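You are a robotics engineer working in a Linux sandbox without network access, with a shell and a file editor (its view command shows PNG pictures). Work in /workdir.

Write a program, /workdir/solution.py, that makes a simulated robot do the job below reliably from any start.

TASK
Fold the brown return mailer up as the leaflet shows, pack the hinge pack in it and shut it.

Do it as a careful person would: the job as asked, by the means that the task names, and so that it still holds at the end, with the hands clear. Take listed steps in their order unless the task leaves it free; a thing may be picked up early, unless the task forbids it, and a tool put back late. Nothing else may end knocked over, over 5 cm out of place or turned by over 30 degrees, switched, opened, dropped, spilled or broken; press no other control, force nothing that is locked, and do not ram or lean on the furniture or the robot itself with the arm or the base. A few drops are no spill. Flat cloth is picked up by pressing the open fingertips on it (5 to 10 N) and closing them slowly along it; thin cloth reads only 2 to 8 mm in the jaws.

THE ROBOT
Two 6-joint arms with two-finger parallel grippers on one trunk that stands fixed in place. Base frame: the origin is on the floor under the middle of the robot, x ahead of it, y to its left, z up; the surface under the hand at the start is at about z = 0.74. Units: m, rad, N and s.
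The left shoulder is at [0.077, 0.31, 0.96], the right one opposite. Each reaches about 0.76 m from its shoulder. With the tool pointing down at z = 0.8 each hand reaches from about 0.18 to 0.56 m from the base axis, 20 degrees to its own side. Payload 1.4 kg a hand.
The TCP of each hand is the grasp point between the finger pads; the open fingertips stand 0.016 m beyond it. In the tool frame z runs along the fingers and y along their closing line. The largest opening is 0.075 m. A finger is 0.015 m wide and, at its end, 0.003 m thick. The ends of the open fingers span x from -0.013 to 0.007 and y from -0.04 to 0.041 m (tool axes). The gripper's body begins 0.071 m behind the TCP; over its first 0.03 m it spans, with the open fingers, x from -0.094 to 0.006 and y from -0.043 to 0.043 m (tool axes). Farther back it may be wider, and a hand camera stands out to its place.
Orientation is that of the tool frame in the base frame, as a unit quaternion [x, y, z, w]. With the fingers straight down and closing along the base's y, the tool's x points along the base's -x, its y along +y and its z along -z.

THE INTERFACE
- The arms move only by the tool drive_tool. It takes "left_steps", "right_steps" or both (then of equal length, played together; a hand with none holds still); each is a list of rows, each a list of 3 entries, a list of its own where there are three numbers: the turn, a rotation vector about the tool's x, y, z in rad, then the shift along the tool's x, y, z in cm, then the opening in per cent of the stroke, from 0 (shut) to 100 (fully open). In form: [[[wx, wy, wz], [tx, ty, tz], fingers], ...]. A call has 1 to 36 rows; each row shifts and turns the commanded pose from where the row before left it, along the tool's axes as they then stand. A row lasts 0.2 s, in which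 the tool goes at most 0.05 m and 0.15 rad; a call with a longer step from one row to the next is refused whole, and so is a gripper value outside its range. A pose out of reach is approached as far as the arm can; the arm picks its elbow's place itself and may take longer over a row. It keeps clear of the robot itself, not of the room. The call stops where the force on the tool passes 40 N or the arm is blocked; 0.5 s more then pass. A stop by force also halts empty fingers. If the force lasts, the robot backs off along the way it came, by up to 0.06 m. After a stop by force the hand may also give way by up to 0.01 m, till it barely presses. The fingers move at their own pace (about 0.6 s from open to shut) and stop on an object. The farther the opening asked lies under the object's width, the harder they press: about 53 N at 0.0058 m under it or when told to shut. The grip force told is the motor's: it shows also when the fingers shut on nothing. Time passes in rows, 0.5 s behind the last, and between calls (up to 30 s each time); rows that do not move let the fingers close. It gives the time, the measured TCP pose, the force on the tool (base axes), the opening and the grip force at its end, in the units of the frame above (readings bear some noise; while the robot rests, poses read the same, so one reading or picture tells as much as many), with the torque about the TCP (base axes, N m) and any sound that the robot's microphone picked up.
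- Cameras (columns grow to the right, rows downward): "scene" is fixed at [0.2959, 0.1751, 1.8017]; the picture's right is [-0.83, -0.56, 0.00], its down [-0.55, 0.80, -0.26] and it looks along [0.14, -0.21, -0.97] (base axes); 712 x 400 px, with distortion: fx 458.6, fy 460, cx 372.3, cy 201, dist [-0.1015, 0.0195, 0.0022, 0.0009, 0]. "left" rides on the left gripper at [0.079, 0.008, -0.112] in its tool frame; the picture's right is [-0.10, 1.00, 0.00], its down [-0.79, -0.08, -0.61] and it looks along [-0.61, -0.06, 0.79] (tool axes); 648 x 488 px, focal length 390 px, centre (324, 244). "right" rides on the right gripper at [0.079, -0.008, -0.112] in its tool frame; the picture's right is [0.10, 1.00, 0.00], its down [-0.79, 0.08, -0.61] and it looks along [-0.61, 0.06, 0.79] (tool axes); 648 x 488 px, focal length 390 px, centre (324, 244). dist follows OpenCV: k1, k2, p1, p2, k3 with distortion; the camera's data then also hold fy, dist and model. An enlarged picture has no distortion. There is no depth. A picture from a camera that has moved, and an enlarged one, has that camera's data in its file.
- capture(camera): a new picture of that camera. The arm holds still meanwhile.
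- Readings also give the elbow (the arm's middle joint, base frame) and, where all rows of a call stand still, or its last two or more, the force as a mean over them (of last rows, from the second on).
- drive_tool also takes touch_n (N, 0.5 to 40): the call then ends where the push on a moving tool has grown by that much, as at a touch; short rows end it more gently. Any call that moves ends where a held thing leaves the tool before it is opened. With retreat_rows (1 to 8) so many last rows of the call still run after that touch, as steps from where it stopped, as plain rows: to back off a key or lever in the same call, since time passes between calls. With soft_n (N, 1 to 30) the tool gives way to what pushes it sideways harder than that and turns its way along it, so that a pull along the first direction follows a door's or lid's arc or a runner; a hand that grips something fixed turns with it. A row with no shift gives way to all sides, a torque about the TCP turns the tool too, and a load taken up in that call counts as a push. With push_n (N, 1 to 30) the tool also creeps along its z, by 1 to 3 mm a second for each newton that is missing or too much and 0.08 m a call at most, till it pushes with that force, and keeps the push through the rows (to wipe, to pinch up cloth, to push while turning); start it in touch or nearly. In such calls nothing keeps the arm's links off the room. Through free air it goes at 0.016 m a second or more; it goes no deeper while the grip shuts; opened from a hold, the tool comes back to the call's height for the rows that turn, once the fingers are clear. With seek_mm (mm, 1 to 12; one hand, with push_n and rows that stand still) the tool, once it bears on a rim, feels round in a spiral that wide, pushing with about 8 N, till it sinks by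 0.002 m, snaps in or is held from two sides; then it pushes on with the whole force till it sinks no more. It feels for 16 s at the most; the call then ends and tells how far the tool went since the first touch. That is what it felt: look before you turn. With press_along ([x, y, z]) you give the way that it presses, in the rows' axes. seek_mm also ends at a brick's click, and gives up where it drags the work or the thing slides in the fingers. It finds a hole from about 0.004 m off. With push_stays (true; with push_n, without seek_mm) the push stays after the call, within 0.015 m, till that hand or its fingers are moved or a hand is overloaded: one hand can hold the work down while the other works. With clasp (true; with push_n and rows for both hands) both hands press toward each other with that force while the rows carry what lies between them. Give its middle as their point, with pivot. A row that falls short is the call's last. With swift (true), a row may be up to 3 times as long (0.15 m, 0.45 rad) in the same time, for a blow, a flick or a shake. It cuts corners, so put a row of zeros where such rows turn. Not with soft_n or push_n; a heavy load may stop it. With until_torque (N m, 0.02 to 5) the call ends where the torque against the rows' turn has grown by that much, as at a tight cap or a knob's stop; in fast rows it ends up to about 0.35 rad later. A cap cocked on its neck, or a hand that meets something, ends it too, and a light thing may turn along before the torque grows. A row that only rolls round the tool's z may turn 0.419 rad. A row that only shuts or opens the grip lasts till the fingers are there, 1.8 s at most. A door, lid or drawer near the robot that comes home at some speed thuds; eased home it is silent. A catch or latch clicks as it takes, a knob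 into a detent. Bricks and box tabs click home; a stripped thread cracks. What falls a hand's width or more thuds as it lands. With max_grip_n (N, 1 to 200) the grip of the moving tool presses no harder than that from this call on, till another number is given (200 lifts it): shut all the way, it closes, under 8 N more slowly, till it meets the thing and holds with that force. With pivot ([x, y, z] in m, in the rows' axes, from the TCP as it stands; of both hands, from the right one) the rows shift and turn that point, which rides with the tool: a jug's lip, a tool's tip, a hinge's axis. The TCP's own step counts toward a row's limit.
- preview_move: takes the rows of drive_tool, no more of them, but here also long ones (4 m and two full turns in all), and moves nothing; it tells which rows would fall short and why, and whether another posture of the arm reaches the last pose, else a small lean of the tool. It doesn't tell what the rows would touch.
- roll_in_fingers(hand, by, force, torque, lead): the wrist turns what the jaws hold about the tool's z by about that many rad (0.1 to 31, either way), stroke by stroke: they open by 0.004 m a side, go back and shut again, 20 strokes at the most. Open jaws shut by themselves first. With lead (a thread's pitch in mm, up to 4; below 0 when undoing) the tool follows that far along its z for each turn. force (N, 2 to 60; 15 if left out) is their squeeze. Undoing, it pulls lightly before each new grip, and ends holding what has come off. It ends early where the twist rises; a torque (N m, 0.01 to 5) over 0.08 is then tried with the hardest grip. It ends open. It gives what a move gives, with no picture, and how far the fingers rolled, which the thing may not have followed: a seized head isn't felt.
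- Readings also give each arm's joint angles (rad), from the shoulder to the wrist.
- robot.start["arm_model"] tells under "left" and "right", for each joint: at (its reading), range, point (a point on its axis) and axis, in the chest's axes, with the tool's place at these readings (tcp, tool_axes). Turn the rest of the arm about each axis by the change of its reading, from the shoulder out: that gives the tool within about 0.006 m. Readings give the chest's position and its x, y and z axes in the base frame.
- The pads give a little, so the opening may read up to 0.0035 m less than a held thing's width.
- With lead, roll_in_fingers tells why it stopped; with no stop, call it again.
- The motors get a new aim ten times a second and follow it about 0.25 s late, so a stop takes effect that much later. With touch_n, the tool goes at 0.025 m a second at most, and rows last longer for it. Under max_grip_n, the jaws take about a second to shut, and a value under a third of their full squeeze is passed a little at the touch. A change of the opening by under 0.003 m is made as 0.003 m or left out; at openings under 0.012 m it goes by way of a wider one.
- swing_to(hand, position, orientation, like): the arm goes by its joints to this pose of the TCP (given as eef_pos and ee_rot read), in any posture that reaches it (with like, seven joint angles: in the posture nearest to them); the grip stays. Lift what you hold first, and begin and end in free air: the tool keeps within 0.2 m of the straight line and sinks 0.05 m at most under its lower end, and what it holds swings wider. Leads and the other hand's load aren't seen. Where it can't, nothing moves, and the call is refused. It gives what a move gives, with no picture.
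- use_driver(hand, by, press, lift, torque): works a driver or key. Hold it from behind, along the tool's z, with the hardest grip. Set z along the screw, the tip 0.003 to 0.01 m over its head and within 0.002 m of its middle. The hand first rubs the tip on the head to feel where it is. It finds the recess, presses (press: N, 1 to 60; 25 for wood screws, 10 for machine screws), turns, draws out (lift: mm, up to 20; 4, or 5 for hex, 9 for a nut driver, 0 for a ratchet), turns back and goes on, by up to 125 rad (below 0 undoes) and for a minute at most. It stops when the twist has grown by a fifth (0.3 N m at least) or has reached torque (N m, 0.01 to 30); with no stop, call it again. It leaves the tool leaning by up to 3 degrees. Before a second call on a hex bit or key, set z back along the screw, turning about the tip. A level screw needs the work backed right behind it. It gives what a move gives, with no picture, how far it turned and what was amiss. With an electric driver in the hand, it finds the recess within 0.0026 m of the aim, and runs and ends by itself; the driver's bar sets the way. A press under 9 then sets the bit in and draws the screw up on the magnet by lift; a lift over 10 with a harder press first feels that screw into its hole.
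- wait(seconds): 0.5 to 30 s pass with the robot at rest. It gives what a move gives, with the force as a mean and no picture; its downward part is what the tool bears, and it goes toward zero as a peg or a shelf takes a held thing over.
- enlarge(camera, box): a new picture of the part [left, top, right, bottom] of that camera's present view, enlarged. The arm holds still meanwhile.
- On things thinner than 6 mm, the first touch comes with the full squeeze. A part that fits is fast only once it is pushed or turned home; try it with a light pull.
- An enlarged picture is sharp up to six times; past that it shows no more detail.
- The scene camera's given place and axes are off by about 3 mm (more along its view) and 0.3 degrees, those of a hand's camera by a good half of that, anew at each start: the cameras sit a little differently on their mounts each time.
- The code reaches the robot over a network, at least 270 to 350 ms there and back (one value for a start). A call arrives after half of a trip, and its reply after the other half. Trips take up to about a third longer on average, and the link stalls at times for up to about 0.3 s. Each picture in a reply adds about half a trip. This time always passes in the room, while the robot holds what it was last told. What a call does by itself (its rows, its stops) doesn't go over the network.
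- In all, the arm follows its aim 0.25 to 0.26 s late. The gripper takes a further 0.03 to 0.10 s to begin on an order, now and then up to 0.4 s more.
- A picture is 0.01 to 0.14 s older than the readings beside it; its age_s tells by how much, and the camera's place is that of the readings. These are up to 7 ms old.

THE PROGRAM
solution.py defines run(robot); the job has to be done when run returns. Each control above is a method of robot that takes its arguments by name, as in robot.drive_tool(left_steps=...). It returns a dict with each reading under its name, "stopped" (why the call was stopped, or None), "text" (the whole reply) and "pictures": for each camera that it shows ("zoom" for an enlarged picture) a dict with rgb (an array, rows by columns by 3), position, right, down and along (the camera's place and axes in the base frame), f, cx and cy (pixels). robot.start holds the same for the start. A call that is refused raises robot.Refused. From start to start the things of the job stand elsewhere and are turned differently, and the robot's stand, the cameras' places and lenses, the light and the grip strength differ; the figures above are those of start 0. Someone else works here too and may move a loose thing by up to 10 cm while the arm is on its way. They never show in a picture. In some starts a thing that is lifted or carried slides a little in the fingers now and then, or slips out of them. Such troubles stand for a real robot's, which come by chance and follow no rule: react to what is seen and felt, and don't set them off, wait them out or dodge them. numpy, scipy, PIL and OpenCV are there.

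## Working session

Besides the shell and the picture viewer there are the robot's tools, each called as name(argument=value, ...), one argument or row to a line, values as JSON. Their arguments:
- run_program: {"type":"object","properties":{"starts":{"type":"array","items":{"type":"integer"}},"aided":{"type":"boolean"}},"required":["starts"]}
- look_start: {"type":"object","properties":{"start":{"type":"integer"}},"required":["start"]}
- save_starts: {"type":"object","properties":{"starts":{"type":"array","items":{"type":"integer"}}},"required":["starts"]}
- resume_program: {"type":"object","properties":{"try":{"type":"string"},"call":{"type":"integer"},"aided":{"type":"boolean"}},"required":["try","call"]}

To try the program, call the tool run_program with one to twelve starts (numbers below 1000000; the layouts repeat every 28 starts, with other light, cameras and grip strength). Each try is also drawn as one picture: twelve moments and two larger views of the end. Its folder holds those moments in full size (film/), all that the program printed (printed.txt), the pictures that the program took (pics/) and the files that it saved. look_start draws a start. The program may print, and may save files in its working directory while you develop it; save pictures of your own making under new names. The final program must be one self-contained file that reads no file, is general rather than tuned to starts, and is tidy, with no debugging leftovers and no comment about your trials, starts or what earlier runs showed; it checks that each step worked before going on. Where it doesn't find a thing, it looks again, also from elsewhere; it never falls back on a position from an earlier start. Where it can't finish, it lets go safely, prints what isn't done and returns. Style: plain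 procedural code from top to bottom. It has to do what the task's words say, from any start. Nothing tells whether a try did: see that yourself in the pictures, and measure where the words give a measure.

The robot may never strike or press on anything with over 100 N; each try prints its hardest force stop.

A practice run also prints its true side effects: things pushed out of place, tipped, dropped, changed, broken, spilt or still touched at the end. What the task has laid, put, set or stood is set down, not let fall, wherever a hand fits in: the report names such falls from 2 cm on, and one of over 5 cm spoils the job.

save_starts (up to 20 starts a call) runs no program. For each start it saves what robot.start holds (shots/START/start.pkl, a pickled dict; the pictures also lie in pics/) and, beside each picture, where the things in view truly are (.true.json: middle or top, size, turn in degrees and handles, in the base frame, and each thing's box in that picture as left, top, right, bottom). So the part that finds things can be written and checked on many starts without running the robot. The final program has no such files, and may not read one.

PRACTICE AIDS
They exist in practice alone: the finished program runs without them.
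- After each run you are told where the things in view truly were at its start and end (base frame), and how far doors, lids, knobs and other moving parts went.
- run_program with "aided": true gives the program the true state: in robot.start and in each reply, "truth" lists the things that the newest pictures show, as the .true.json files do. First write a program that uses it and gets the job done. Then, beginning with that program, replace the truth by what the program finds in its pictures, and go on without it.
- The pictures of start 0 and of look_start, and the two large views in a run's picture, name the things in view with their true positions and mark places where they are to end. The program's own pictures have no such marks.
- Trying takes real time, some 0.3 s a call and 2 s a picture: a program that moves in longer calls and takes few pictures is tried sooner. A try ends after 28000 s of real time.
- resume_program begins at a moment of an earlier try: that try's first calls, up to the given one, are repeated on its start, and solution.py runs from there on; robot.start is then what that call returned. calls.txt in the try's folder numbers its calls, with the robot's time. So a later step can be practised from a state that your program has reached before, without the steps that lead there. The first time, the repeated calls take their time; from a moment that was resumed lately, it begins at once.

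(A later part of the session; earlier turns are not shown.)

```bash
cd /workdir; ls; wc -l w/*.py; cat w/core.py
```

```text
log.txt
pics
runs
shots
solution.py
start0
w
   44 w/calfit.py
   23 w/clear.py
  237 w/core.py
  124 w/dev.py
   67 w/dv.py
    9 w/edge.py
   36 w/fitc.py
   13 w/fitk.py
  338 w/folds.py
   59 w/kin.py
   22 w/lib.py
  181 w/lid.py
   30 w/model.py
   13 w/mont.py
   65 w/pushing.py
  104 w/steps.py
   11 w/t.py
   15 w/topv.py
 1391 total
import numpy as np
from types import SimpleNamespace
from scipy.spatial.transform import Rotation

TABLE = 0.74
CARD = 0.0028
UP = np.array([0, 0, 1.0])
SIDE = {"left": 1.0, "right": -1.0}
OTHER = {"left": "right", "right": "left"}
STROKE = 0.075
TIP = np.array([0, 0, 0.016])
WRIST = np.array([-0.0438, 0, -0.1666])
UPPER, FORE, FORE_OFFSET, LINK = 0.264, 0.2522, 0.24, 0.0737
LOW = np.array([-2.583, -1.536, 0.035, -1.536, 0.035, -2.059])
HIGH = np.array([3.019, 2.059, 3.054, 1.536, 3.107, 2.059])
STIFFNESS = np.array([80, 80, 80, 10, 10, 10.0])


class Trouble(Exception):
    """A step did not come out as it should."""


def vec(*numbers):
    return np.array(numbers, float)


def unit(v):
    return v / np.linalg.norm(v)


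def rot(v):
    return Rotation.from_rotvec(v).as_matrix()


def turn(axis, degrees):
    return rot(axis * np.radians(degrees))


def sin(degrees):
    return np.sin(np.radians(degrees))


def cos(degrees):
    return np.cos(np.radians(degrees))


def azimuth(v):
    return np.degrees(np.arctan2(v[1], v[0]))


def heading(degrees):
    return vec(cos(degrees), sin(degrees), 0)


def arm_plane(yaw, pitch):
    """Axes of a link that is pitched from the vertical in the arm's plane; z runs along it."""
    return rot(UP * yaw) @ rot(vec(0, pitch, 0))


def forward(hand, q):
    s = SIDE[hand]
    yaw = -s * q[0]
    last = arm_plane(yaw, q[1] + q[2] + q[3])
    wrist = (vec(0.06 + 0.02 * np.cos(yaw), 0.3 * s + 0.02 * np.sin(yaw), 0.96) + UPPER * arm_plane(yaw, q[1])[:, 2]
             + FORE * arm_plane(yaw, q[1] + q[2] - FORE_OFFSET)[:, 2] + LINK * last[:, 2])
    R = last @ rot(vec(-s * (q[4] - np.pi / 2), 0, 0)) @ rot(vec(0, 0, -s * q[5]))
    return wrist - R @ WRIST, R


def inverse(hand, p, R):
    """Joint angles for a TCP pose, and how far they stay from their limits (negative: out of reach)."""
    s = SIDE[hand]
    v = p + R @ WRIST - vec(0.06, 0.3 * s, 0.96)
    yaw = np.arctan2(v[1], v[0])
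    z = rot(-UP * yaw) @ R[:, 2]
    pitch = np.arctan2(z[0], z[2]) % (2 * np.pi)
    swing = np.arcsin(np.clip(-z[1], -1, 1))
    M = (arm_plane(yaw, pitch) @ rot(vec(swing, 0, 0))).T @ R
    out, high = np.hypot(v[0], v[1]) - 0.02 - LINK * np.sin(pitch), v[2] - LINK * np.cos(pitch)
    span = np.hypot(out, high)
    bend = np.arccos(np.clip((span ** 2 - UPPER ** 2 - FORE ** 2) / (2 * UPPER * FORE), -1, 1))
    shoulder = np.arctan2(out, high) - np.arctan2(FORE * np.sin(bend), UPPER + FORE * np.cos(bend))
    elbow = bend + FORE_OFFSET
    q = vec(-s * yaw, shoulder, elbow, pitch - shoulder - elbow, np.pi / 2 - s * swing, -s * np.arctan2(M[1, 0], M[0, 0]))
    return q, min((q - LOW).min(), (HIGH - q).min(), (UPPER + FORE - span) * 10)


def jacobian(hand, q, point):
    """How a point of the tool and the tool's axes move with each joint."""
    p, R = forward(hand, q)
    columns = []
    for step in np.eye(6) * 1e-5:
        p1, R1 = forward(hand, q + step)
        columns.append(np.r_[p1 - p + (R1 - R) @ point, Rotation.from_matrix(R1 @ R.T).as_rotvec()] / 1e-5)
    return np.array(columns).T


def margin(hand, P, R):
    return inverse(hand, P - R @ TIP, R)[1]


def tool(along, closing):
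    """Tool axes with the fingers along one direction and the closing line as near another as may be."""
    z = unit(along)
    y = unit(closing - z * (closing @ z))
    return np.stack([np.cross(y, z), y, z], 1)


def finned(along, fin):
    """Tool axes with the fingers along one direction and their broad backs toward another."""
    return tool(along, np.cross(fin, along))


def leaning(degrees, toward):
    """Direction of fingers that point down while the hand leans toward a level direction."""
    return -UP * cos(degrees) - unit(toward) * sin(degrees)


def fingertip(R, side, gap):
    """The tool point at the inner edge of the fingertip that lies toward a direction."""
    return TIP + vec(0, np.sign(R[:, 1] @ side) * gap / 2, 0)


def read_pose(bot, hand):
    return np.array(bot.reply[hand + "_eef_pos"]), Rotation.from_quat(bot.reply[hand + "_ee_rot"]).as_matrix()


def joints(bot, hand):
    return inverse(hand, *read_pose(bot, hand))[0]


def where(bot, hand, point=TIP):
    """Calibrated place of a tool point, and the tool's axes."""
    p, R = forward(hand, joints(bot, hand) + bot.offset[hand])
    return p + R @ point, R


def gap(bot, hand):
    return bot.reply[hand + "_finger_gap"]


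def goal(bot, hand, P, R, opening=None, force=None, moment=None, point=TIP):
    """The aim that brings a tool point to P while the soft arm exerts a force and a moment there."""
    q, room = inverse(hand, P - R @ point, R)
    if room < -0.02:
        raise Trouble(f"the {hand} hand can't reach {np.round(P, 3)} {np.round(q, 2)} {room:.2f}")
    wrench = np.r_[np.zeros(3) if force is None else force, np.zeros(3) if moment is None else moment]
    if wrench.any():
        q = q + jacobian(hand, q, point).T @ wrench / STIFFNESS
    return (*forward(hand, np.clip(q - bot.offset[hand], LOW + 0.02, HIGH - 0.02)), opening)


def rows_for(bot, hand, path, step, swing):
    p0, R0 = bot.aim[hand]
    rows = []
    for p1, R1, opening in path:
        if opening is not None:
            bot.opening[hand] = float(np.clip(opening / STROKE * 100, 0, 100))
        spin = Rotation.from_matrix(R0.T @ R1).as_rotvec()
        count = int(max(1, np.ceil(np.linalg.norm(p1 - p0) / step), np.ceil(np.linalg.norm(spin) / swing)))
        for i in range(count):
            shift = (R0 @ rot(spin * i / count)).T @ (p1 - p0) / count
            rows.append([(spin / count).tolist(), (shift * 100).tolist(), bot.opening[hand]])
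        p0, R0 = p1, R1
    bot.aim[hand] = p0, R0
    return rows


def drive(bot, paths, step=0.04, swing=0.13, holding=True, **options):
    """Plays the paths, given by hand, together."""
    rows = {hand: rows_for(bot, hand, path, step, swing) for hand, path in paths.items()}
    count = max(len(r) for r in rows.values())
    for hand in rows:
        rows[hand] += [[[0, 0, 0], [0, 0, 0], bot.opening[hand]]] * (count - len(rows[hand]))
    for i in range(0, count, 36):
        bot.reply = bot.robot.drive_tool(**{hand + "_steps": r[i:i + 36] for hand, r in rows.items()}, **options)
        bot.clicks += bot.reply["text"].count("click")
        if bot.reply["stopped"] or "out of reach" in bot.reply["text"]:
            for hand in rows:
                bot.aim[hand] = read_pose(bot, hand)
            if "left the tool" in bot.reply["text"] and not holding:
                return drive(bot, {hand: path[-1:] for hand, path in paths.items()}, step, swing, **options)
            raise Trouble("a move was cut short")


def move(bot, hand, path, **options):
    drive(bot, {hand: path}, **options)


def swung(bot, hand, end):
    """A path by the joints from the present aim to another."""
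    q0, q1 = inverse(hand, *bot.aim[hand])[0], inverse(hand, *end[:2])[0]
    count = int(np.abs(q1 - q0).max() / 0.25) + 1
    return [(*forward(hand, q0 + (q1 - q0) * i / count), end[2]) for i in range(1, count)] + [end]


def settle(bot, hand, P, R, point=TIP):
    """In free air, takes out what the joints' friction leaves of the way to a pose."""
    for _ in range(2):
        miss = P - where(bot, hand, point)[0]
        if np.linalg.norm(miss) < 0.0015:
            break
        want = inverse(hand, P - R @ point, R)[0] - bot.offset[hand]
        q = inverse(hand, *bot.aim[hand])[0] + want - joints(bot, hand)
        move(bot, hand, [(*forward(hand, q), None)])


def shifted(bot, hand, shift, opening=None):
    p, R = bot.aim[hand]
    return p + shift, R, opening


def slack(bot, hand, shift=np.zeros(3), opening=None):
    """The aim that lets the hand's push go, shifted."""
    p, R = read_pose(bot, hand)
    return p + shift, R, opening


def wait(bot, seconds):
    bot.reply = bot.robot.wait(seconds=seconds)


def park(bot, *hands):
    drive(bot, {hand: swung(bot, hand, goal(bot, hand, vec(0.30, 0.36 * SIDE[hand], 0.92), finned(-UP, heading(0))))
                for hand in hands})


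def begin(robot):
    bot = SimpleNamespace(robot=robot, reply=robot.start, clicks=0, offset={hand: np.zeros(6) for hand in SIDE})
    bot.aim = {hand: read_pose(bot, hand) for hand in SIDE}
    bot.opening = {hand: 100.0 for hand in SIDE}
    return bot


def spot(box, x, y, z=0.0):
    """The place of a point given in mm in the box's frame."""
    return box.origin + box.axes @ vec(x, y, z) / 1000
```

```bash
cd /workdir; cat w/folds.py
```

```text
from core import *
import core
from dv import note, cap, zoom, truebox, log, I
CREASE = 0.5 / 0.182


def crease_moment(length, angle, rest=0.0):
    """What a crease of that length resists with at an angle that it is being bent to."""
    return CREASE * length * np.radians(max(0, angle - max(rest, 0.55 * (angle - 8))))


GRIP_X = 72


def wall_grip(box, x, base, wall, depth=30):
    """Place of the fingertips and tool axes that hold the front wall, with the base raised about the back crease."""
    ex, ey, _ = box.axes.T
    out = lambda angle: -ey * cos(angle) + UP * sin(angle)
    P = spot(box, x, 54, 1.4) + 0.108 * out(base) + (53 - depth) / 1000 * out(base + wall)
    return P, finned(-out(base + wall), -ex)


def raise_edge(bot, box):
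    """The right hand stands on the base and rolls the front wall's edge off the table; the left slips under it."""
    ex, ey, _ = box.axes.T
    span, push = 0.069, -24 * UP
    upright = finned(-UP, -ex)
    rolled = lambda degrees: turn(-ex, degrees) @ upright
    inner = lambda g: fingertip(upright, ey, g)
    outer = fingertip(upright, -ey, span)
    roll = lambda: np.degrees(np.arcsin(-np.sign(upright[:, 1] @ ey) * where(bot, "right")[1][2, 1]))
    catch = wall_grip(box, GRIP_X, 0, 28)[1]
    low = lambda g: fingertip(catch, -UP, g)
    left = lambda y, z: goal(bot, "left", spot(box, GRIP_X, y, z), catch, 0.045, point=low(0.045))
    right = lambda y, z: goal(bot, "right", spot(box, -45, y, z), rolled(-11), span, point=outer)

    drive(bot, {"right": swung(bot, "right", right(-120, 50)) + [right(-120, 12)],
                "left": swung(bot, "left", left(-165, 70)) + [left(-150, 14)]}, max_grip_n=200)
    move(bot, "right", [right(-120, -4)] * 2, step=0.006)
    height = (where(bot, "right", outer)[0][2] - TABLE) * 1000
    move(bot, "right", [right(-91, height - 3)] * 2, step=0.006)
    edge, level = where(bot, "right", outer)[0], -2
    for _ in range(3):
        R = rolled(level)
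        move(bot, "right", [goal(bot, "right", edge + R @ (TIP - outer), R, span, push)] * 3, step=0.008, swing=0.06)
        asked, level = level, roll()
        if abs(asked - level) < 1.5:
            break
    R, bearing = rolled(level), inner(span * 0.4)
    stand = where(bot, "right", inner(span))[0] + R @ (bearing - inner(span))
    move(bot, "right", [goal(bot, "right", stand, R, 0.04, push, point=bearing)] * 7, max_grip_n=14)
    bite = gap(bot, "right")
    stand = where(bot, "right", inner(bite))[0]
    edge = where(bot, "right", fingertip(upright, -ey, bite))[0]
    box.origin = box.origin + ey * ((edge - spot(box, 0, -107)) @ ey)
    for more in (0, 5, 10):
        move(bot, "right", [goal(bot, "right", stand, rolled(level + more), 0.04, push, point=inner(bite))] * 2, swing=0.02)
        log(f"   {roll():.1f} g{gap(bot, 'right') * 1000:.1f} F{bot.robot.T['front wall']['now']}")
        if gap(bot, "right") < max(0.05, bite - 0.006):
            raise Trouble("the front wall's edge slipped")
    move(bot, "left", [left(-125, 6)], step=0.01)
    rise = 5.5 - (where(bot, "left", low(0.045))[0][2] - TABLE) * 1000 + 6
    move(bot, "left", [left(-93, rise)], step=0.01)
    note(bot, f"under {rise:.1f}", "left", "right")
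    move(bot, "right", [goal(bot, "right", stand, rolled(level + 10), STROKE, push * 0.6, point=inner(STROKE))] * 2, max_grip_n=200)

    def beneath(angle, depth, opening, load=0.0):
        P, R = wall_grip(box, GRIP_X, 0, angle, depth)
        R = wall_grip(box, GRIP_X, 0, max(28, angle - 5))[1]
        normal = ey * sin(angle) + UP * cos(angle)
        return goal(bot, "left", P - normal * CARD / 2, R, opening, normal * load, point=low(opening))

    move(bot, "left", [beneath(a, 14, 0.045, a / 9) for a in (18, 26, 35, 45, 52, 52, 52, 52)], step=0.008)
    note(bot, "up", "left", "right")
    move(bot, "left", [beneath(a, d, 0.045) for a, d in ((38, 14), (22, 14), (18, 30), (24, 32))], step=0.008)
    note(bot, "in", "left", "right")
    move(bot, "left", [beneath(28, 31, g) for g in (0.04, 0.03, 0.02, 0.01, 0, 0, 0, 0)])
    move(bot, "right", [slack(bot, "right"), slack(bot, "right", 0.08 * UP, 0)])
    park(bot, "right")
    note(bot, "pinched", "left")
    if gap(bot, "left") < 0.0015:
        raise Trouble("the front wall isn't in the jaws")


def press(bot, hand, P, R, force):
    """Sets the shut fingers down on P and leans on it."""
    move(bot, hand, swung(bot, hand, goal(bot, hand, P - 0.05 * R[:, 2] + 0.02 * UP, R, 0)) + [goal(bot, hand, P + 0.012 * UP, R)])
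    settle(bot, hand, P + 0.012 * UP, R)
    move(bot, hand, [goal(bot, hand, P, R, force=-UP * force / 4), goal(bot, hand, P, R, force=-UP * force)], step=0.012)


def withdraw(bot, hand, back=0.05, up=0.02):
    R = read_pose(bot, hand)[1]
    move(bot, hand, [slack(bot, hand), slack(bot, hand, up * UP - back * R[:, 2])], step=0.025)


def crease_back(bot, box):
    """The right hand pins the back wall and the left swings the base up about its crease."""
    ex, ey, _ = box.axes.T
    press(bot, "right", spot(box, 20, 76, 3), finned(leaning(45, ey), -ex), 18)
    note(bot, "pinned", "left", "right")

    def raised(angle, load=True):
        P, R = wall_grip(box, GRIP_X, angle, 28 - 28 * angle / 95)
        along, normal = ey * cos(angle) - UP * sin(angle), ey * sin(angle) + UP * cos(angle)
        force = normal * crease_moment(0.182, angle) / 0.13 + along * 4 * sin(angle) ** 2
        return goal(bot, "left", P, R, force=force * load)

    for top in (30, 60, 96):
        move(bot, "left", [raised(a) for a in np.arange(top - 30, top + 1, 6)])
        note(bot, f"base {top}", "left", "right")
    wait(bot, 10)
    move(bot, "left", [raised(a, False) for a in (80, 68, 56)])
    note(bot, "eased", "left", "right")
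    withdraw(bot, "right", 0.06, 0.06)
    park(bot, "right")
    move(bot, "left", [raised(a, False) for a in range(48, -1, -8)])
    note(bot, "lowered", "left")


def carry(bot, box, hand, origin, yaw, lift=0.008):
    """Takes the held box to another place on the table."""
    p, R = bot.aim[hand]
    swing = (yaw - azimuth(box.axes[:, 0]) + 180) % 360 - 180
    path = []
    for part, height in [(0, lift)] + [(t, lift) for t in np.linspace(0, 1, 6)[1:]] + [(1, 0)]:
        Q = turn(UP, swing * part)
        path.append((box.origin + (origin - box.origin) * part + Q @ (p - box.origin) + UP * height, Q @ R, None))
    move(bot, hand, path, step=0.025, swing=0.1)
    box.origin, box.axes = origin, turn(UP, yaw)


def sweep(bot, hand, poses, forces):
    """Pushes the fingertips through (place, axes, opening) poses, making up for what the soft arm gives way."""
    extra = np.zeros(3)
    for (P, R, opening), force in zip(poses, forces):
        move(bot, hand, [goal(bot, hand, P, R, opening, force + extra)], step=0.012, swing=0.1, holding=False)
        J = jacobian(hand, joints(bot, hand), TIP)[:3]
        miss = P - where(bot, hand)[0]
        extra = extra + 0.9 * np.linalg.solve(J / STIFFNESS @ J.T + 0.001 * np.eye(3), miss)
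        extra *= min(1, 12 / np.linalg.norm(extra))
        if bot.robot.verbose: note(bot, f"miss {I(bot.robot.box.axes.T @ miss * 1000)}", hand)


def overbend_back(bot, box):
    ex, ey, _ = box.axes.T
    P, R = wall_grip(box, GRIP_X, 0, 42)
    hinge = spot(box, GRIP_X, -54, 1.4)
    move(bot, "left", [goal(bot, "left", hinge, R, force=-8 * UP + 3 * ey, moment=-0.2 * ex, point=TIP + R.T @ (hinge - P))], step=0.01)
    note(bot, "held", "left")

    away = heading(-90)

    def pose(angle):
        way = -ey * sin(angle) + UP * cos(angle)
        P = spot(box, 0, 54, 1.4) + 0.038 * (ey * cos(angle) + UP * sin(angle)) - 0.004 * way
        lean = np.interp(angle, (45, 90, 150), (66, 52, 22))
        return P, finned(leaning(lean, away), -ex), way

    P, R, _ = pose(45)
    move(bot, "right", swung(bot, "right", goal(bot, "right", P + 0.16 * away + 0.02 * UP, R, 0))
         + [goal(bot, "right", P + d * away, R) for d in (0.12, 0.02)])
    note(bot, "behind", "right")
    angles = (52, 68, 84, 100, 115, 130, 142, 148, 148)
    sweep(bot, "right", [(*pose(a)[:2], None) for a in angles], [pose(a)[2] * crease_moment(0.182, a, 45) / 0.07 for a in angles])
    wait(bot, 10)
    note(bot, "held", "left", "right")
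    move(bot, "right", [goal(bot, "right", *pose(a)[:2]) for a in (130, 110, 90, 75)], step=0.015)
    withdraw(bot, "right", 0.06, 0)
    park(bot, "right")
    note(bot, "free", "left")


def bend_front(bot, box, hand, P, R, angle, rest, down):
    """The aim that holds the pinched front wall at an angle and the box on the table; P, R: the grip with the wall upright."""
    ex, ey, _ = box.axes.T
    hinge = spot(box, 0, -54, 1.4)
    hinge = hinge + ex * ((P - hinge) @ ex)
    moment = -ex * crease_moment(0.182, angle, rest)
    return goal(bot, hand, hinge, turn(-ex, angle - 90) @ R, None, -UP * down, moment, TIP + R.T @ (hinge - P))


def crease_front(bot, box):
    P, R = wall_grip(box, GRIP_X, 0, 90, 22)
    move(bot, "left", [bend_front(bot, box, "left", P, R, a, 22, 8) for a in range(45, 116, 10)], step=0.01, swing=0.1)
    note(bot, "front", "left")
    wait(bot, 10)
    move(bot, "left", [bend_front(bot, box, "left", P, R, a, 90, 0) for a in (100, 85, 70, 64)], step=0.01, swing=0.1)
    note(bot, "eased", "left")


def let_go(bot, hand):
    move(bot, hand, [slack(bot, hand), slack(bot, hand, opening=0.03), slack(bot, hand), slack(bot, hand)])
    withdraw(bot, hand, 0.06, 0)
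    park(bot, hand)


def outward(box, hand):
    """The way from the box's middle to its end that faces this hand."""
    return -SIDE[hand] * box.axes[:, 0]


def upright_grip(box, hand):
    out = outward(box, hand)
    return spot(box, 0, -54, 24) + 0.052 * out, finned(leaning(32, out), -out)


def take_front(bot, box, hand, angle):
    """Pinches the front wall, which stands at that angle, from above."""
    P, R = upright_grip(box, hand)
    hinge, Q = spot(box, 0, -54, 1.4), turn(-box.axes[:, 0], angle - 90)
    P, R = hinge + Q @ (P - hinge), Q @ R
    over = P - 0.05 * R[:, 2]
    move(bot, hand, swung(bot, hand, goal(bot, hand, over + 0.05 * UP, R, 0.04)) + [goal(bot, hand, over, R), goal(bot, hand, P, R)], step=0.025)
    settle(bot, hand, P, R)
    move(bot, hand, [shifted(bot, hand, 0 * UP, 0)] * 3)
    note(bot, "taken", hand)
    if gap(bot, hand) < 0.0015:
        raise Trouble("the front wall isn't in the jaws")


def hold_down(bot, box, hand, rest):
    P, R = upright_grip(box, hand)
    move(bot, hand, [bend_front(bot, box, hand, P, R, a, rest, down) for a, down in ((rest, 5), (88, 12))], step=0.01, swing=0.1)
    note(bot, "held down", hand)


EAR_LEAN = {1: ((0, 45, 90, 155), (32, 33, 30, 20), (0, -15, -32, -43)), -1: ((0, 45, 90, 155), (20, 28, 28, 32), (-40, -35, -22, -6))}


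def ear_pose(box, hand, end, angle, radius=38, height=20):
    """Fingertips' place and tool axes against the outer face of the back (1) or front (-1) ear, and the way of the push."""
    out, ey = outward(box, hand), box.axes[:, 1]
    along, way = out * cos(angle) - end * ey * sin(angle), -out * sin(angle) - end * ey * cos(angle)
    P = spot(box, 0, 54 * end, height) + 0.09 * out + radius / 1000 * along - 0.006 * way
    at, outwards, backwards = EAR_LEAN[end]
    lean = np.interp(angle, at, outwards) * out + np.interp(angle, at, backwards) * ey
    return P, finned(leaning(np.linalg.norm(lean), lean), ey), way


def fold_ear(bot, box, hand, end):
    out = outward(box, hand)
    P, R, way = ear_pose(box, hand, end, 0)
    P = P - way * (0.036 if end > 0 else 0.014)
    move(bot, hand, swung(bot, hand, goal(bot, hand, P + 0.05 * out + 0.06 * UP, R, 0))
         + [goal(bot, hand, P + 0.04 * out, R), goal(bot, hand, P, R)], step=0.025)
    settle(bot, hand, P, R)
    note(bot, "by the ear", hand)
    angles = (0, 25, 50, 75, 100, 120, 140, 155, 155)
    poses = [ear_pose(box, hand, end, a) for a in angles]
    sweep(bot, hand, [(P, R, None) for P, R, _ in poses], [p[2] * crease_moment(0.048, a) / 0.045 for p, a in zip(poses, angles)])
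    wait(bot, 6)
    move(bot, hand, [goal(bot, hand, *ear_pose(box, hand, end, a)[:2]) for a in (135, 110, 85, 65)], step=0.015)
    move(bot, hand, [shifted(bot, hand, 0.03 * out + 0.06 * UP)])
    note(bot, "ear done", hand)


def right_back(bot, box, hand):
    """Pushes the back wall upright by the lid's wing."""
    out, ey = outward(box, hand), box.axes[:, 1]
    R = finned(leaning(58, out - 0.25 * ey), ey)
    behind = lambda angle, x: goal(bot, hand, spot(box, 0, 60, 1.4) + x * out + 0.112 * UP + 0.112 * ey * cos(angle) / sin(angle), R, 0)
    move(bot, hand, [behind(85, 0.16), behind(62, 0.155), behind(62, 0.108)], step=0.025)
    move(bot, hand, [behind(a, 0.108) for a in (80, 100, 100, 100, 100)], step=0.012)
    note(bot, "righted", hand)
    move(bot, hand, [behind(80, 0.108), behind(75, 0.16)], step=0.02)
    note(bot, "left it", hand)


def side_pose(box, hand, outer, curl, dip, opening):
    """Tool pose with the upper fingertip on the inner wall, which is curled that far over from the outer wall."""
    out, ey = outward(box, hand), box.axes[:, 1]
    e = lambda angle: out * cos(angle) + UP * sin(angle)
    tip = (spot(box, 0, -8, 1.4) + 0.0933 * out + 0.053 * e(outer) + 0.007 * e(outer + min(curl, 90))
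           + np.interp(curl, (0, 140), (0.03, 0.044)) * e(outer + curl) - 0.002 * e(outer + curl + 90))
    closing = e(90 + dip)
    R = tool(-e(dip) + ey * np.interp(outer + curl, (0, 150), (0.2, 0.5)), closing)
    if R[:, 0] @ ey > 0:
        R = R @ turn(UP, 180)
    return tip - closing * opening / 2000, R, opening / 1000


SIDE_PATH = ((12, 0, 28, 0), (30, 0, 28, 0), (50, 0, 28, 0), (70, 0, 28, 15), (90, 0, 30, 40), (90, 25, 36, 50), (90, 50, 44, 56), (90, 75, 52, 58),
             (90, 100, 62, 56), (90, 125, 72, 48), (90, 145, 80, 37), (90, 162, 86, 25), (90, 180, 90, 11))


def side_grip(box, hand):
    P, R, _ = side_pose(box, hand, 90, 180, 90, 11)
    return P + 0.005 * UP, R


def hold_side(bot, box, hand):
    P, R = side_grip(box, hand)
    move(bot, hand, [goal(bot, hand, P, R, 0, -12 * UP, 0.5 * np.cross(outward(box, hand), UP))] * 4, max_grip_n=200)
    note(bot, "holds the side", hand)


def tilted_by_side(bot, box, hand):
    P, R = side_grip(box, hand)
    Q = turn(np.cross(UP, outward(box, hand)), 8)
    return [goal(bot, hand, P, R), goal(bot, hand, P + 0.002 * UP, Q @ R)]


def tilted_by_front(bot, box, hand):
    P, R = upright_grip(box, hand)
    p, eased, _ = bend_front(bot, box, hand, P, R, 64, 90, 0)
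    return [bend_front(bot, box, hand, P, R, 70, 90, 3), (p + 0.035 * UP, eased, None)]


def fold_side(bot, box, hand, tilted):
    holder, out = OTHER[hand], outward(box, hand)
    held = bot.aim[holder]
    P, R, _ = side_pose(box, hand, 0, 0, 28, 0)
    P = P + 0.014 * UP
    drive(bot, {holder: tilted, hand: swung(bot, hand, goal(bot, hand, P + 0.05 * out + 0.05 * UP, R, 0)) + [goal(bot, hand, P + 0.05 * out, R)]})
    settle(bot, hand, P + 0.05 * out, R)
    note(bot, "lifted", holder, hand)
    move(bot, hand, [goal(bot, hand, P, R), goal(bot, hand, *side_pose(box, hand, *SIDE_PATH[0]))], step=0.012)
    move(bot, holder, [tilted[0], (*held, None)], step=0.012)
    note(bot, "under", holder, hand)
    poses = [side_pose(box, hand, *p) for p in SIDE_PATH[1:-1]]
    sweep(bot, hand, poses, [np.zeros(3)] * len(poses))


def seat_tabs(bot, box, hand):
    P, R = side_grip(box, hand)
    inward = np.cross(outward(box, hand), UP)
    bot.clicks = 0
    move(bot, hand, [goal(bot, hand, P, R, 0)] * 4, holding=False, max_grip_n=200)
    note(bot, "squeezed", hand)
    P = where(bot, hand)[0]
    for angle in (0, 6, 12, 17, 22):
        move(bot, hand, [goal(bot, hand, P, turn(inward, angle) @ R, 0, -15 * UP, inward * min(0.8, angle / 6))] * 3, holding=False, max_grip_n=30)
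        note(bot, f"roll {angle} {bot.clicks}", hand)
        if bot.clicks >= 2:
            break
    move(bot, hand, [slack(bot, hand, opening=0.03)] * 3 + [goal(bot, hand, *side_grip(box, hand))], holding=False)
    note(bot, "opened", hand)
```

```bash
cd /workdir; cat w/lid.py; cat w/dv.py; cat w/model.py; cat solution.py
```

```text
from folds import *


def flap_grip(box, hand, flap=0.0, lid=0.0):
    """Tool pose that pinches the tuck flap, folded by an angle, on the upright lid; and the crease's place beside it."""
    out, ex = outward(box, hand), box.axes[:, 0]
    hinge = spot(box, 0, 55, 54.5) + 0.03 * out + turn(ex, lid) @ UP * 0.1044
    Q = turn(ex, lid + flap)
    return hinge + Q @ UP * 0.022, Q @ finned(leaning(55, out), -out), hinge


def wing_pose(box, hand, angle):
    out, ey = outward(box, hand), box.axes[:, 1]
    along, way = out * cos(angle) - ey * sin(angle), -out * sin(angle) - ey * cos(angle)
    P = spot(box, 0, 55.5, 120) + 0.082 * out + 0.036 * along - 0.006 * way
    lean = 52 * out + np.interp(angle, (0, 90, 165), (0, -15, -40)) * ey
    return P, finned(leaning(np.linalg.norm(lean), lean), -out), way


def pack_grip(hand, centre, yaw, fin, tilt, lean):
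    """Tool pose across the pack's width; tilt turns the hand about the pack's length, lean along it."""
    along = heading(yaw) * fin
    return centre * vec(1, 1, 0) + UP * (TABLE + 0.011), turn(heading(yaw), tilt) @ finned(leaning(lean, -along), along)


def choose_grip(box, centre, yaw):
    best = None
    for hand in SIDE:
        for fin in (1, -1):
            for tilt in (0, -8, 8, -15, 15, -22, 22):
                for lean in (0, -12, 12, 24):
                    P, R = pack_grip(hand, centre, yaw, fin, tilt, lean)
                    take = min(margin(hand, P, R), margin(hand, P + 0.06 * UP, R))
                    for flip in (0, 180):
                        turned = azimuth(box.axes[:, 0]) + flip
                        P, R = pack_grip(hand, spot(box, 0, -3), turned, fin, 0, lean)
                        room = min(take, margin(hand, P, R), margin(hand, P + 0.1 * UP, R), 0.2)
                        score = room - 0.004 * abs(tilt) - 0.001 * abs(lean) - 0.0003 * abs((turned - yaw + 180) % 360 - 180)
                        if best is None or score > best[0]:
                            best = score, room, hand, fin, tilt, lean, turned
    return best[1:]


def stow_pack(bot, box, centre, yaw):
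    room, hand, fin, tilt, lean, turned = choose_grip(box, centre, yaw)
    log("grip", room, hand, fin, tilt, lean, turned)
    P, R = pack_grip(hand, centre, yaw, fin, tilt, lean)
    move(bot, hand, swung(bot, hand, goal(bot, hand, P - 0.06 * R[:, 2], R, STROKE)) + [goal(bot, hand, P - 0.025 * R[:, 2], R)], max_grip_n=25)
    settle(bot, hand, P - 0.025 * R[:, 2], R)
    move(bot, hand, [shifted(bot, hand, 0.025 * R[:, 2])] + [shifted(bot, hand, 0.025 * R[:, 2], 0)] * 6, step=0.012)
    note(bot, "gripped", hand)
    P1, R1 = pack_grip(hand, spot(box, 0, -3), turned, fin, 0, lean)
    front = -box.axes[:, 1]
    R1 = turn(np.cross(UP, front), 4) @ R1
    move(bot, hand, [goal(bot, hand, P - 0.04 * R[:, 2] + 0.05 * UP, R)], step=0.025)
    note(bot, "lifted", hand); log(bot.robot.T["hinge pack"])
    move(bot, hand, [goal(bot, hand, P1 + 0.1 * UP + 0.05 * front + 0.16 * outward(box, hand), R1), goal(bot, hand, P1 + 0.09 * UP + 0.04 * front, R1),
                     goal(bot, hand, P1 + 0.07 * UP, R1)], step=0.025)
    settle(bot, hand, P1 + 0.07 * UP, R1)
    note(bot, "over", hand); log(bot.robot.T["hinge pack"])
    move(bot, hand, [shifted(bot, hand, -0.072 * UP)] * 2, step=0.012)
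    note(bot, "down", hand); log(bot.robot.T["hinge pack"])
    move(bot, hand, [shifted(bot, hand, 0 * UP, 0.058)] * 3 + [shifted(bot, hand, 0.075 * UP), shifted(bot, hand, 0.09 * UP + 0.04 * front)], step=0.02, max_grip_n=200)
    park(bot, hand)
    note(bot, "stowed"); log(bot.robot.T["hinge pack"])


def take_flap(bot, box, hand):
    P, R, _ = flap_grip(box, hand)
    move(bot, hand, swung(bot, hand, goal(bot, hand, P - 0.08 * R[:, 2], R, 0.04)) + [goal(bot, hand, P, R)], step=0.03)
    settle(bot, hand, P, R)
    move(bot, hand, [shifted(bot, hand, 0 * UP, 0)] * 3)
    note(bot, "flap taken", hand)
    if gap(bot, hand) < 0.0015:
        raise Trouble("the flap isn't in the jaws")


def brace(bot, box, hand, push=np.zeros(3), at=np.zeros(3), angle=0.0):
    """The aim that holds the box down by its flap against a push at a place."""
    P, R, hinge = flap_grip(box, hand, angle)
    ex, ey, _ = box.axes.T
    moment = np.cross(hinge - at, push)
    moment += ex * (crease_moment(0.156, angle) - moment @ ex)
    force = -push + ey * (0.25 * push @ ey + crease_moment(0.156, angle) / 0.159) - 10 * UP
    return goal(bot, hand, hinge, R, None, force, moment, TIP + R.T @ (hinge - P))


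def fold_wing(bot, box, hand):
    holder, out, ey = OTHER[hand], outward(box, hand), box.axes[:, 1]
    P, R, way = wing_pose(box, hand, 0)
    P = P + 0.018 * ey
    drive(bot, {holder: [brace(bot, box, holder)], hand: swung(bot, hand, goal(bot, hand, P + 0.07 * out, R, 0)) + [goal(bot, hand, P, R)]}, step=0.03)
    note(bot, "behind the wing", holder, hand)
    extra = np.zeros(3)
    for angle in (0, 25, 50, 75, 100, 120, 140, 155, 167, 167):
        P, R, way = wing_pose(box, hand, angle)
        push = way * crease_moment(0.096, angle) / 0.036
        drive(bot, {holder: [brace(bot, box, holder, push, P)], hand: [goal(bot, hand, P, R, None, push + extra)]}, step=0.012, swing=0.1)
        J = jacobian(hand, joints(bot, hand), TIP)[:3]
        extra = extra + 0.9 * np.linalg.solve(J / STIFFNESS @ J.T + 0.001 * np.eye(3), P - where(bot, hand)[0])
        extra *= min(1, 6 / np.linalg.norm(extra))
        note(bot, f"wing {angle}", holder, hand)
    wait(bot, 6)
    drive(bot, {holder: [brace(bot, box, holder)], hand: [goal(bot, hand, *wing_pose(box, hand, a)[:2]) for a in (145, 120, 95, 70)]}, step=0.015)
    move(bot, hand, [shifted(bot, hand, 0.06 * out + 0.02 * UP)])
    note(bot, "wing done", holder, hand)


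def crease_lid(bot, box, hand):
    """Bends first the lid's crease and then the flap's with the pinching hand."""
    ex, ey, _ = box.axes.T

    def bent(lid, flap, load=1.0):
        P, R, hinge = flap_grip(box, hand, flap, lid)
        moment = crease_moment(0.156, flap)
        force = turn(ex, lid) @ (-ey * (crease_moment(0.166, lid, 18 * (flap > 8)) - moment) / 0.1044 - 7 * UP)
        return goal(bot, hand, hinge, R, None, force * load, ex * moment * load, TIP + R.T @ (hinge - P))

    move(bot, hand, [bent(lid, 5) for lid in (10, 20, 30, 40, 52, 52, 52)], step=0.012, swing=0.1)
    note(bot, "lid creased", hand)
    move(bot, hand, [bent(*angles) for angles in ((40, 15), (28, 30), (18, 45), (10, 60), (10, 60), (10, 60))], step=0.012, swing=0.1)
    note(bot, "flap creased", hand)
    move(bot, hand, [bent(*angles, 0.3) for angles in ((16, 48), (22, 38))], step=0.012, swing=0.1)
    note(bot, "eased", hand)


def flap_pose(box, hand, lid, flap):
    out, ey = outward(box, hand), box.axes[:, 1]
    e = lambda angle: UP * cos(angle) - ey * sin(angle)
    P = spot(box, 0, 54.5, 54.5) + 0.1044 * e(lid) + 0.03 * e(lid + flap) - 0.005 * e(lid + flap + 90)
    lean = 45 * out - np.interp(lid + flap, (45, 170), (0, 35)) * ey
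    return P, finned(leaning(np.linalg.norm(lean), lean), -out), e(lid + flap + 90)


def stop_pose(box, hand):
    out, ey = outward(box, hand), box.axes[:, 1]
    return spot(box, 0, 59.5, 40), finned(leaning(54, out + 0.28 * ey), -out)


def flap_push(lid, flap):
    """What a fingertip on the flap has to exert, across it and along it, to hold both creases."""
    across = crease_moment(0.156, flap, 32) / 0.03
    return across, (crease_moment(0.166, lid, 26) - across * (0.1044 * cos(flap) + 0.03)) / (0.1044 * sin(flap))


def shut_lid(bot, box, hand):
    stop, ex, ey = OTHER[hand], box.axes[:, 0], box.axes[:, 1]
    P, R, way = flap_pose(box, hand, 22, 38)
    move(bot, hand, swung(bot, hand, goal(bot, hand, P - 0.03 * way + 0.02 * UP, R, 0)) + [goal(bot, hand, P - 0.014 * way, R)], step=0.03)
    settle(bot, hand, P - 0.014 * way, R)
    extra, behind = np.zeros(3), None
    for lid, flap in ((30, 42), (38, 50), (44, 62), (48, 76), (52, 92), (54, 106), (56, 116), (60, 118), (66, 116), (71, 112)):
        P, R, way = flap_pose(box, hand, lid, flap)
        across, along = flap_push(lid, flap)
        push = way * across + np.cross(way, ex) * along
        paths = {hand: [goal(bot, hand, P, R, None, push + extra)]}
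        if behind:
            paths[stop] = [goal(bot, stop, *behind, None, -ey * max(1, push @ ey))]
        drive(bot, paths, step=0.012, swing=0.1)
        J = jacobian(hand, joints(bot, hand), TIP)[:3]
        miss = P - where(bot, hand)[0]
        extra = extra + 0.7 * np.linalg.solve(J / STIFFNESS @ J.T + 0.001 * np.eye(3), miss)
        extra *= min(1, 8 / np.linalg.norm(extra))
        note(bot, f"{lid} {flap} miss {I(box.axes.T @ miss * 1000)} p{I(box.axes.T @ push)}", *paths)
        if lid == 44:
            P, R = behind = stop_pose(box, stop)
            move(bot, stop, swung(bot, stop, goal(bot, stop, P + 0.11 * outward(box, stop) + 0.03 * UP + 0.012 * ey, R, 0)) + [goal(bot, stop, P + 0.01 * ey, R), goal(bot, stop, P, R)], step=0.03)
            settle(bot, stop, P, R)
    zoom(bot)
    drive(bot, {hand: [slack(bot, hand, -0.02 * ey), slack(bot, hand, -0.025 * ey + 0.05 * UP)], stop: [slack(bot, stop)]}, step=0.012)
    note(bot, "tucked", hand)
    move(bot, stop, [slack(bot, stop, 0.012 * ey), slack(bot, stop, 0.012 * ey + 0.11 * outward(box, stop) + 0.03 * UP)])
    park(bot, stop)
    R = finned(leaning(25, outward(box, hand)), -outward(box, hand))
    move(bot, hand, [goal(bot, hand, spot(box, 0, -30, 110), R)])
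    for z in (80, 66, 60, 56):
        move(bot, hand, [goal(bot, hand, spot(box, 0, -30, z), R, None, -UP * np.interp(z, (56, 80), (12, 6)))], step=0.008)
        note(bot, f"press {z}", hand)
    withdraw(bot, hand, 0.02, 0.05)
    park(bot, hand)
    note(bot, "shut")
import pickle, core
from core import *
from lib import proj
LOG=open('log.txt','w')
def log(*a): print(*a,file=LOG,flush=True)
def I(v): return '('+' '.join('%.0f'%x for x in v)+')'
OFF={'left':np.radians([0.3,-0.7,2.2,-2.4,0.5,-0.7]),'right':np.radians([0.7,-0.7,1.6,-2.4,1.1,1.0])}
SHORT={'front wall':'F','back wall':'B','lid':'Lid','tuck flap':'Flap'}
class Spy:
    """counts calls, keeps truth and state for resuming"""
    def __init__(s,robot): s.r=robot; s.start=robot.start; s.n=0; s.T={}; s.now={}; s.hist={}; s.take(robot.start); s.bot=None; s.box=None; s.verbose=False; s.scene=robot.start.get('pictures',{}).get('scene')
    def take(s,r):
        t=r.get('truth')
        if t:
            if isinstance(t,dict): t=t.get('things',t)
            s.now={x['name'].replace('brown return mailer','').strip():x for x in t}; s.T.update(s.now)
    def __getattr__(s,name):
        def f(**kw):
            r=getattr(s.r,name)(**kw); s.n+=1; s.take(r)
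            if 'clock' in r:
                s.hist[round(r['clock'],1)]=(s.n,dict(s.bot.aim),dict(s.bot.opening),dict(s.bot.offset),pickle.dumps(s.box)); pickle.dump(s.hist,open('hist.pkl','wb'))
                extra=[l[-130:] for l in r['text'].split('\n') if not l.startswith(('clock','left_','right_','chest','right joints','left joints','truth','stops so far'))]
                if name=='drive_tool' and extra: log(f'  [{s.n}] !!',' / '.join(extra))
            return r
        return f
def angles(bot):
    S=bot.robot; ab=lambda n:SHORT.get(n) or ''.join(w[0] for w in n.split()).upper()
    o=' '.join(f"{ab(n)}={x['now']:.0f}" for n,x in sorted(S.now.items()) if 'now' in x and abs(x['now'])>2.9)
    if '' in S.now: m=S.now['']; o+=' |%.0f %.0f %.0f y%.0f t%.0f'%(*(np.array(m['centre'])*1000),m['yaw'],m['tilt'])
    return o
def exerted(bot,h,point=TIP):
    q=joints(bot,h); return np.linalg.solve(jacobian(h,q,point).T,STIFFNESS*(inverse(h,*bot.aim[h])[0]-q))
def note(bot,tag,*hands):
    box=bot.robot.box; o=f'[{bot.robot.n}] {tag}'
    for h in hands: o+=f" {h[0]}{I(box.axes.T@(where(bot,h)[0]-box.origin)*1000)} f{I(box.axes.T@exerted(bot,h)[:3])} g{gap(bot,h)*1000:.0f}"
    log(o,angles(bot))
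def truebox(bot,box=None):
    m=bot.robot.T['']; box=box or SimpleNamespace(); box.origin=vec(*m['centre'][:2],TABLE); box.axes=turn(UP,m['yaw']); bot.robot.box=box; return box
def cap(bot,cam):
    r=bot.robot.capture(camera=cam)
    if cam=='scene': bot.robot.scene=r['pictures'][cam]
    return r['pictures'][cam]
def zoom(bot,P=None,half=0.15):
    S=bot.robot
    if S.scene is None: cap(bot,'scene')
    if P is None: P=spot(S.box,0,20,40)
    c=S.scene; u=proj(c,P); k=half*c['f']/np.linalg.norm(P-c['position'])
    return S.enlarge(camera='scene',box=[max(0,int(u[0]-k*1.3)),max(0,int(u[1]-k)),min(712,int(u[0]+k*1.3)),min(400,int(u[1]+k))])['pictures']['zoom']
def start(robot,run=None,call=None):
    S=Spy(robot); bot=begin(S); S.bot=bot; bot.offset=dict(OFF)
    if run:
        H=pickle.load(open(f'/workdir/runs/{run}/hist.pkl','rb')); t=min(H,key=lambda t:abs(t-robot.start['clock']))
        S.n,bot.aim,bot.opening,bot.offset,bx=H[t]; S.box=pickle.loads(bx); S.hist={k:v for k,v in H.items() if k<=t}; S.n=call or S.n; log('resumed',S.n,t,robot.start['clock'])
        cap(bot,'scene')
    return bot
core.note=note
def push_to(bot,box,x,y,yaw0):
    import pushing as PU, steps
    for k in range(8):
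        truebox(bot,box); o=box.origin[:2]; yaw=np.radians(azimuth(box.axes[:,0])); goals=[(vec(x,y),np.radians(yaw0))]
        if PU.miss(o,yaw,goals)<0.012: break
        h,path,n,o1,y1=PU.plan(o,yaw,goals,0.2,vec(*bot.robot.T['hinge pack']['centre'][:2]))
        R,depth=steps.stroke_pose(h,path)
        P=lambda p,z:goal(bot,h,vec(p[0],p[1],TABLE+z),R,0); d=unit(path[-1]-path[-2])*0.004
        move(bot,h,swung(bot,h,P(path[0],0.05))+[P(path[0],0.01)])
        move(bot,h,[P(p,-depth) for p in path[:-1]]+[P(path[-1]+d,-depth)]*2+[P(path[-1]-d,0.01),P(path[-1]-d,0.06)],step=0.015); park(bot,h); note(bot,'pushed')
    truebox(bot,box)
import numpy as np
from kin import rot
# name: parent, hinge point, hinge axis, outline (mm, flat blank)
def build():
    P={'base':(None,None,None,[(-93,-54),(93,-54),(93,54),(-93,54)]),
     'front':('base',(0,-54),(-1,0),[(-90.5,-54),(-90.5,-107),(-11,-107),(-8,-99),(0,-96),(8,-99),(11,-107),(90.5,-107),(90.5,-54)]),
     'back':('base',(0,54),(1,0),[(-90.5,54),(90.5,54),(90.5,107),(-90.5,107)]),
     'lid':('back',(0,107.1),(1,0),[(-83,107),(83,107),(83,212),(-83,212)]),
     'flap':('lid',(0,211.5),(1,0),[(-78,212),(78,212),(78,239),(72,254),(56,260.6),(-56,260.6),(-72,254),(-78,239)])}
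    for s,n in ((1,'R'),(-1,'L')):
        m=lambda pts:[(s*x,y) for x,y in pts][::s]
        ear=[(90.5,57),(138,57),(140.5,60),(140.5,88),(116,103),(90.5,105)]
        P['fear'+n]=('front',(90*s,0),(0,-s),m([(x,-y) for x,y in ear][::-1]))
        P['bear'+n]=('back',(90*s,0),(0,-s),m(ear))
        P['outer'+n]=('base',(93.3*s,0),(0,-s),m([(93.3,-55.8),(146.3,-55.8),(146.3,55.8),(93.3,55.8)]))
        P['top'+n]=('outer'+n,(146.3*s,0),(0,-s),m([(146.3,-51.5),(153.3,-51.3),(153.3,51.3),(146.3,51.5)]))
        P['inner'+n]=('top'+n,(153.3*s,0),(0,-s),m([(153.3,-51.3),(205.2,-48.6),(205.2,48.6),(153.3,51.3)]))
        P['wing'+n]=('lid',(82*s,0),(0,-s),m([(83,110.5),(96,114),(108,124),(119,139),(127,153.5),(127,191),(83,206)]))
    return P
PANELS=build(); MID=0.0014
def frames(ang):
    F={}
    for n,(par,c,ax,_) in PANELS.items():
        if par is None: F[n]=(np.eye(3),np.zeros(3)); continue
        Q=rot(np.array([*ax,0.])*np.radians(ang.get(n,0))); c=np.array([c[0]/1000,c[1]/1000,MID]); R,t=F[par]
        F[n]=(R@Q,R@(c-Q@c)+t)
    return F
def polys(o,Rb,ang,z=MID):
    F=frames(ang)
    return {n:o+(np.array([(x/1000,y/1000,z) for x,y in PANELS[n][3]])@F[n][0].T+F[n][1])@Rb.T for n in PANELS}
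import sys; sys.path.insert(0,'/workdir/w')
from lid import *; import dv
def run(robot):
  bot=dv.start(robot,'054_start24',249)
  try:
    box=truebox(bot); crease_lid(bot,box,'right'); let_go(bot,'right'); truebox(bot,box); note(bot,'free')
    shut_lid(bot,box,'right'); wait(bot,20); note(bot,'later'); zoom(bot)
  except Trouble as e: log('TROUBLE',e); note(bot,'end','left','right'); zoom(bot)
```

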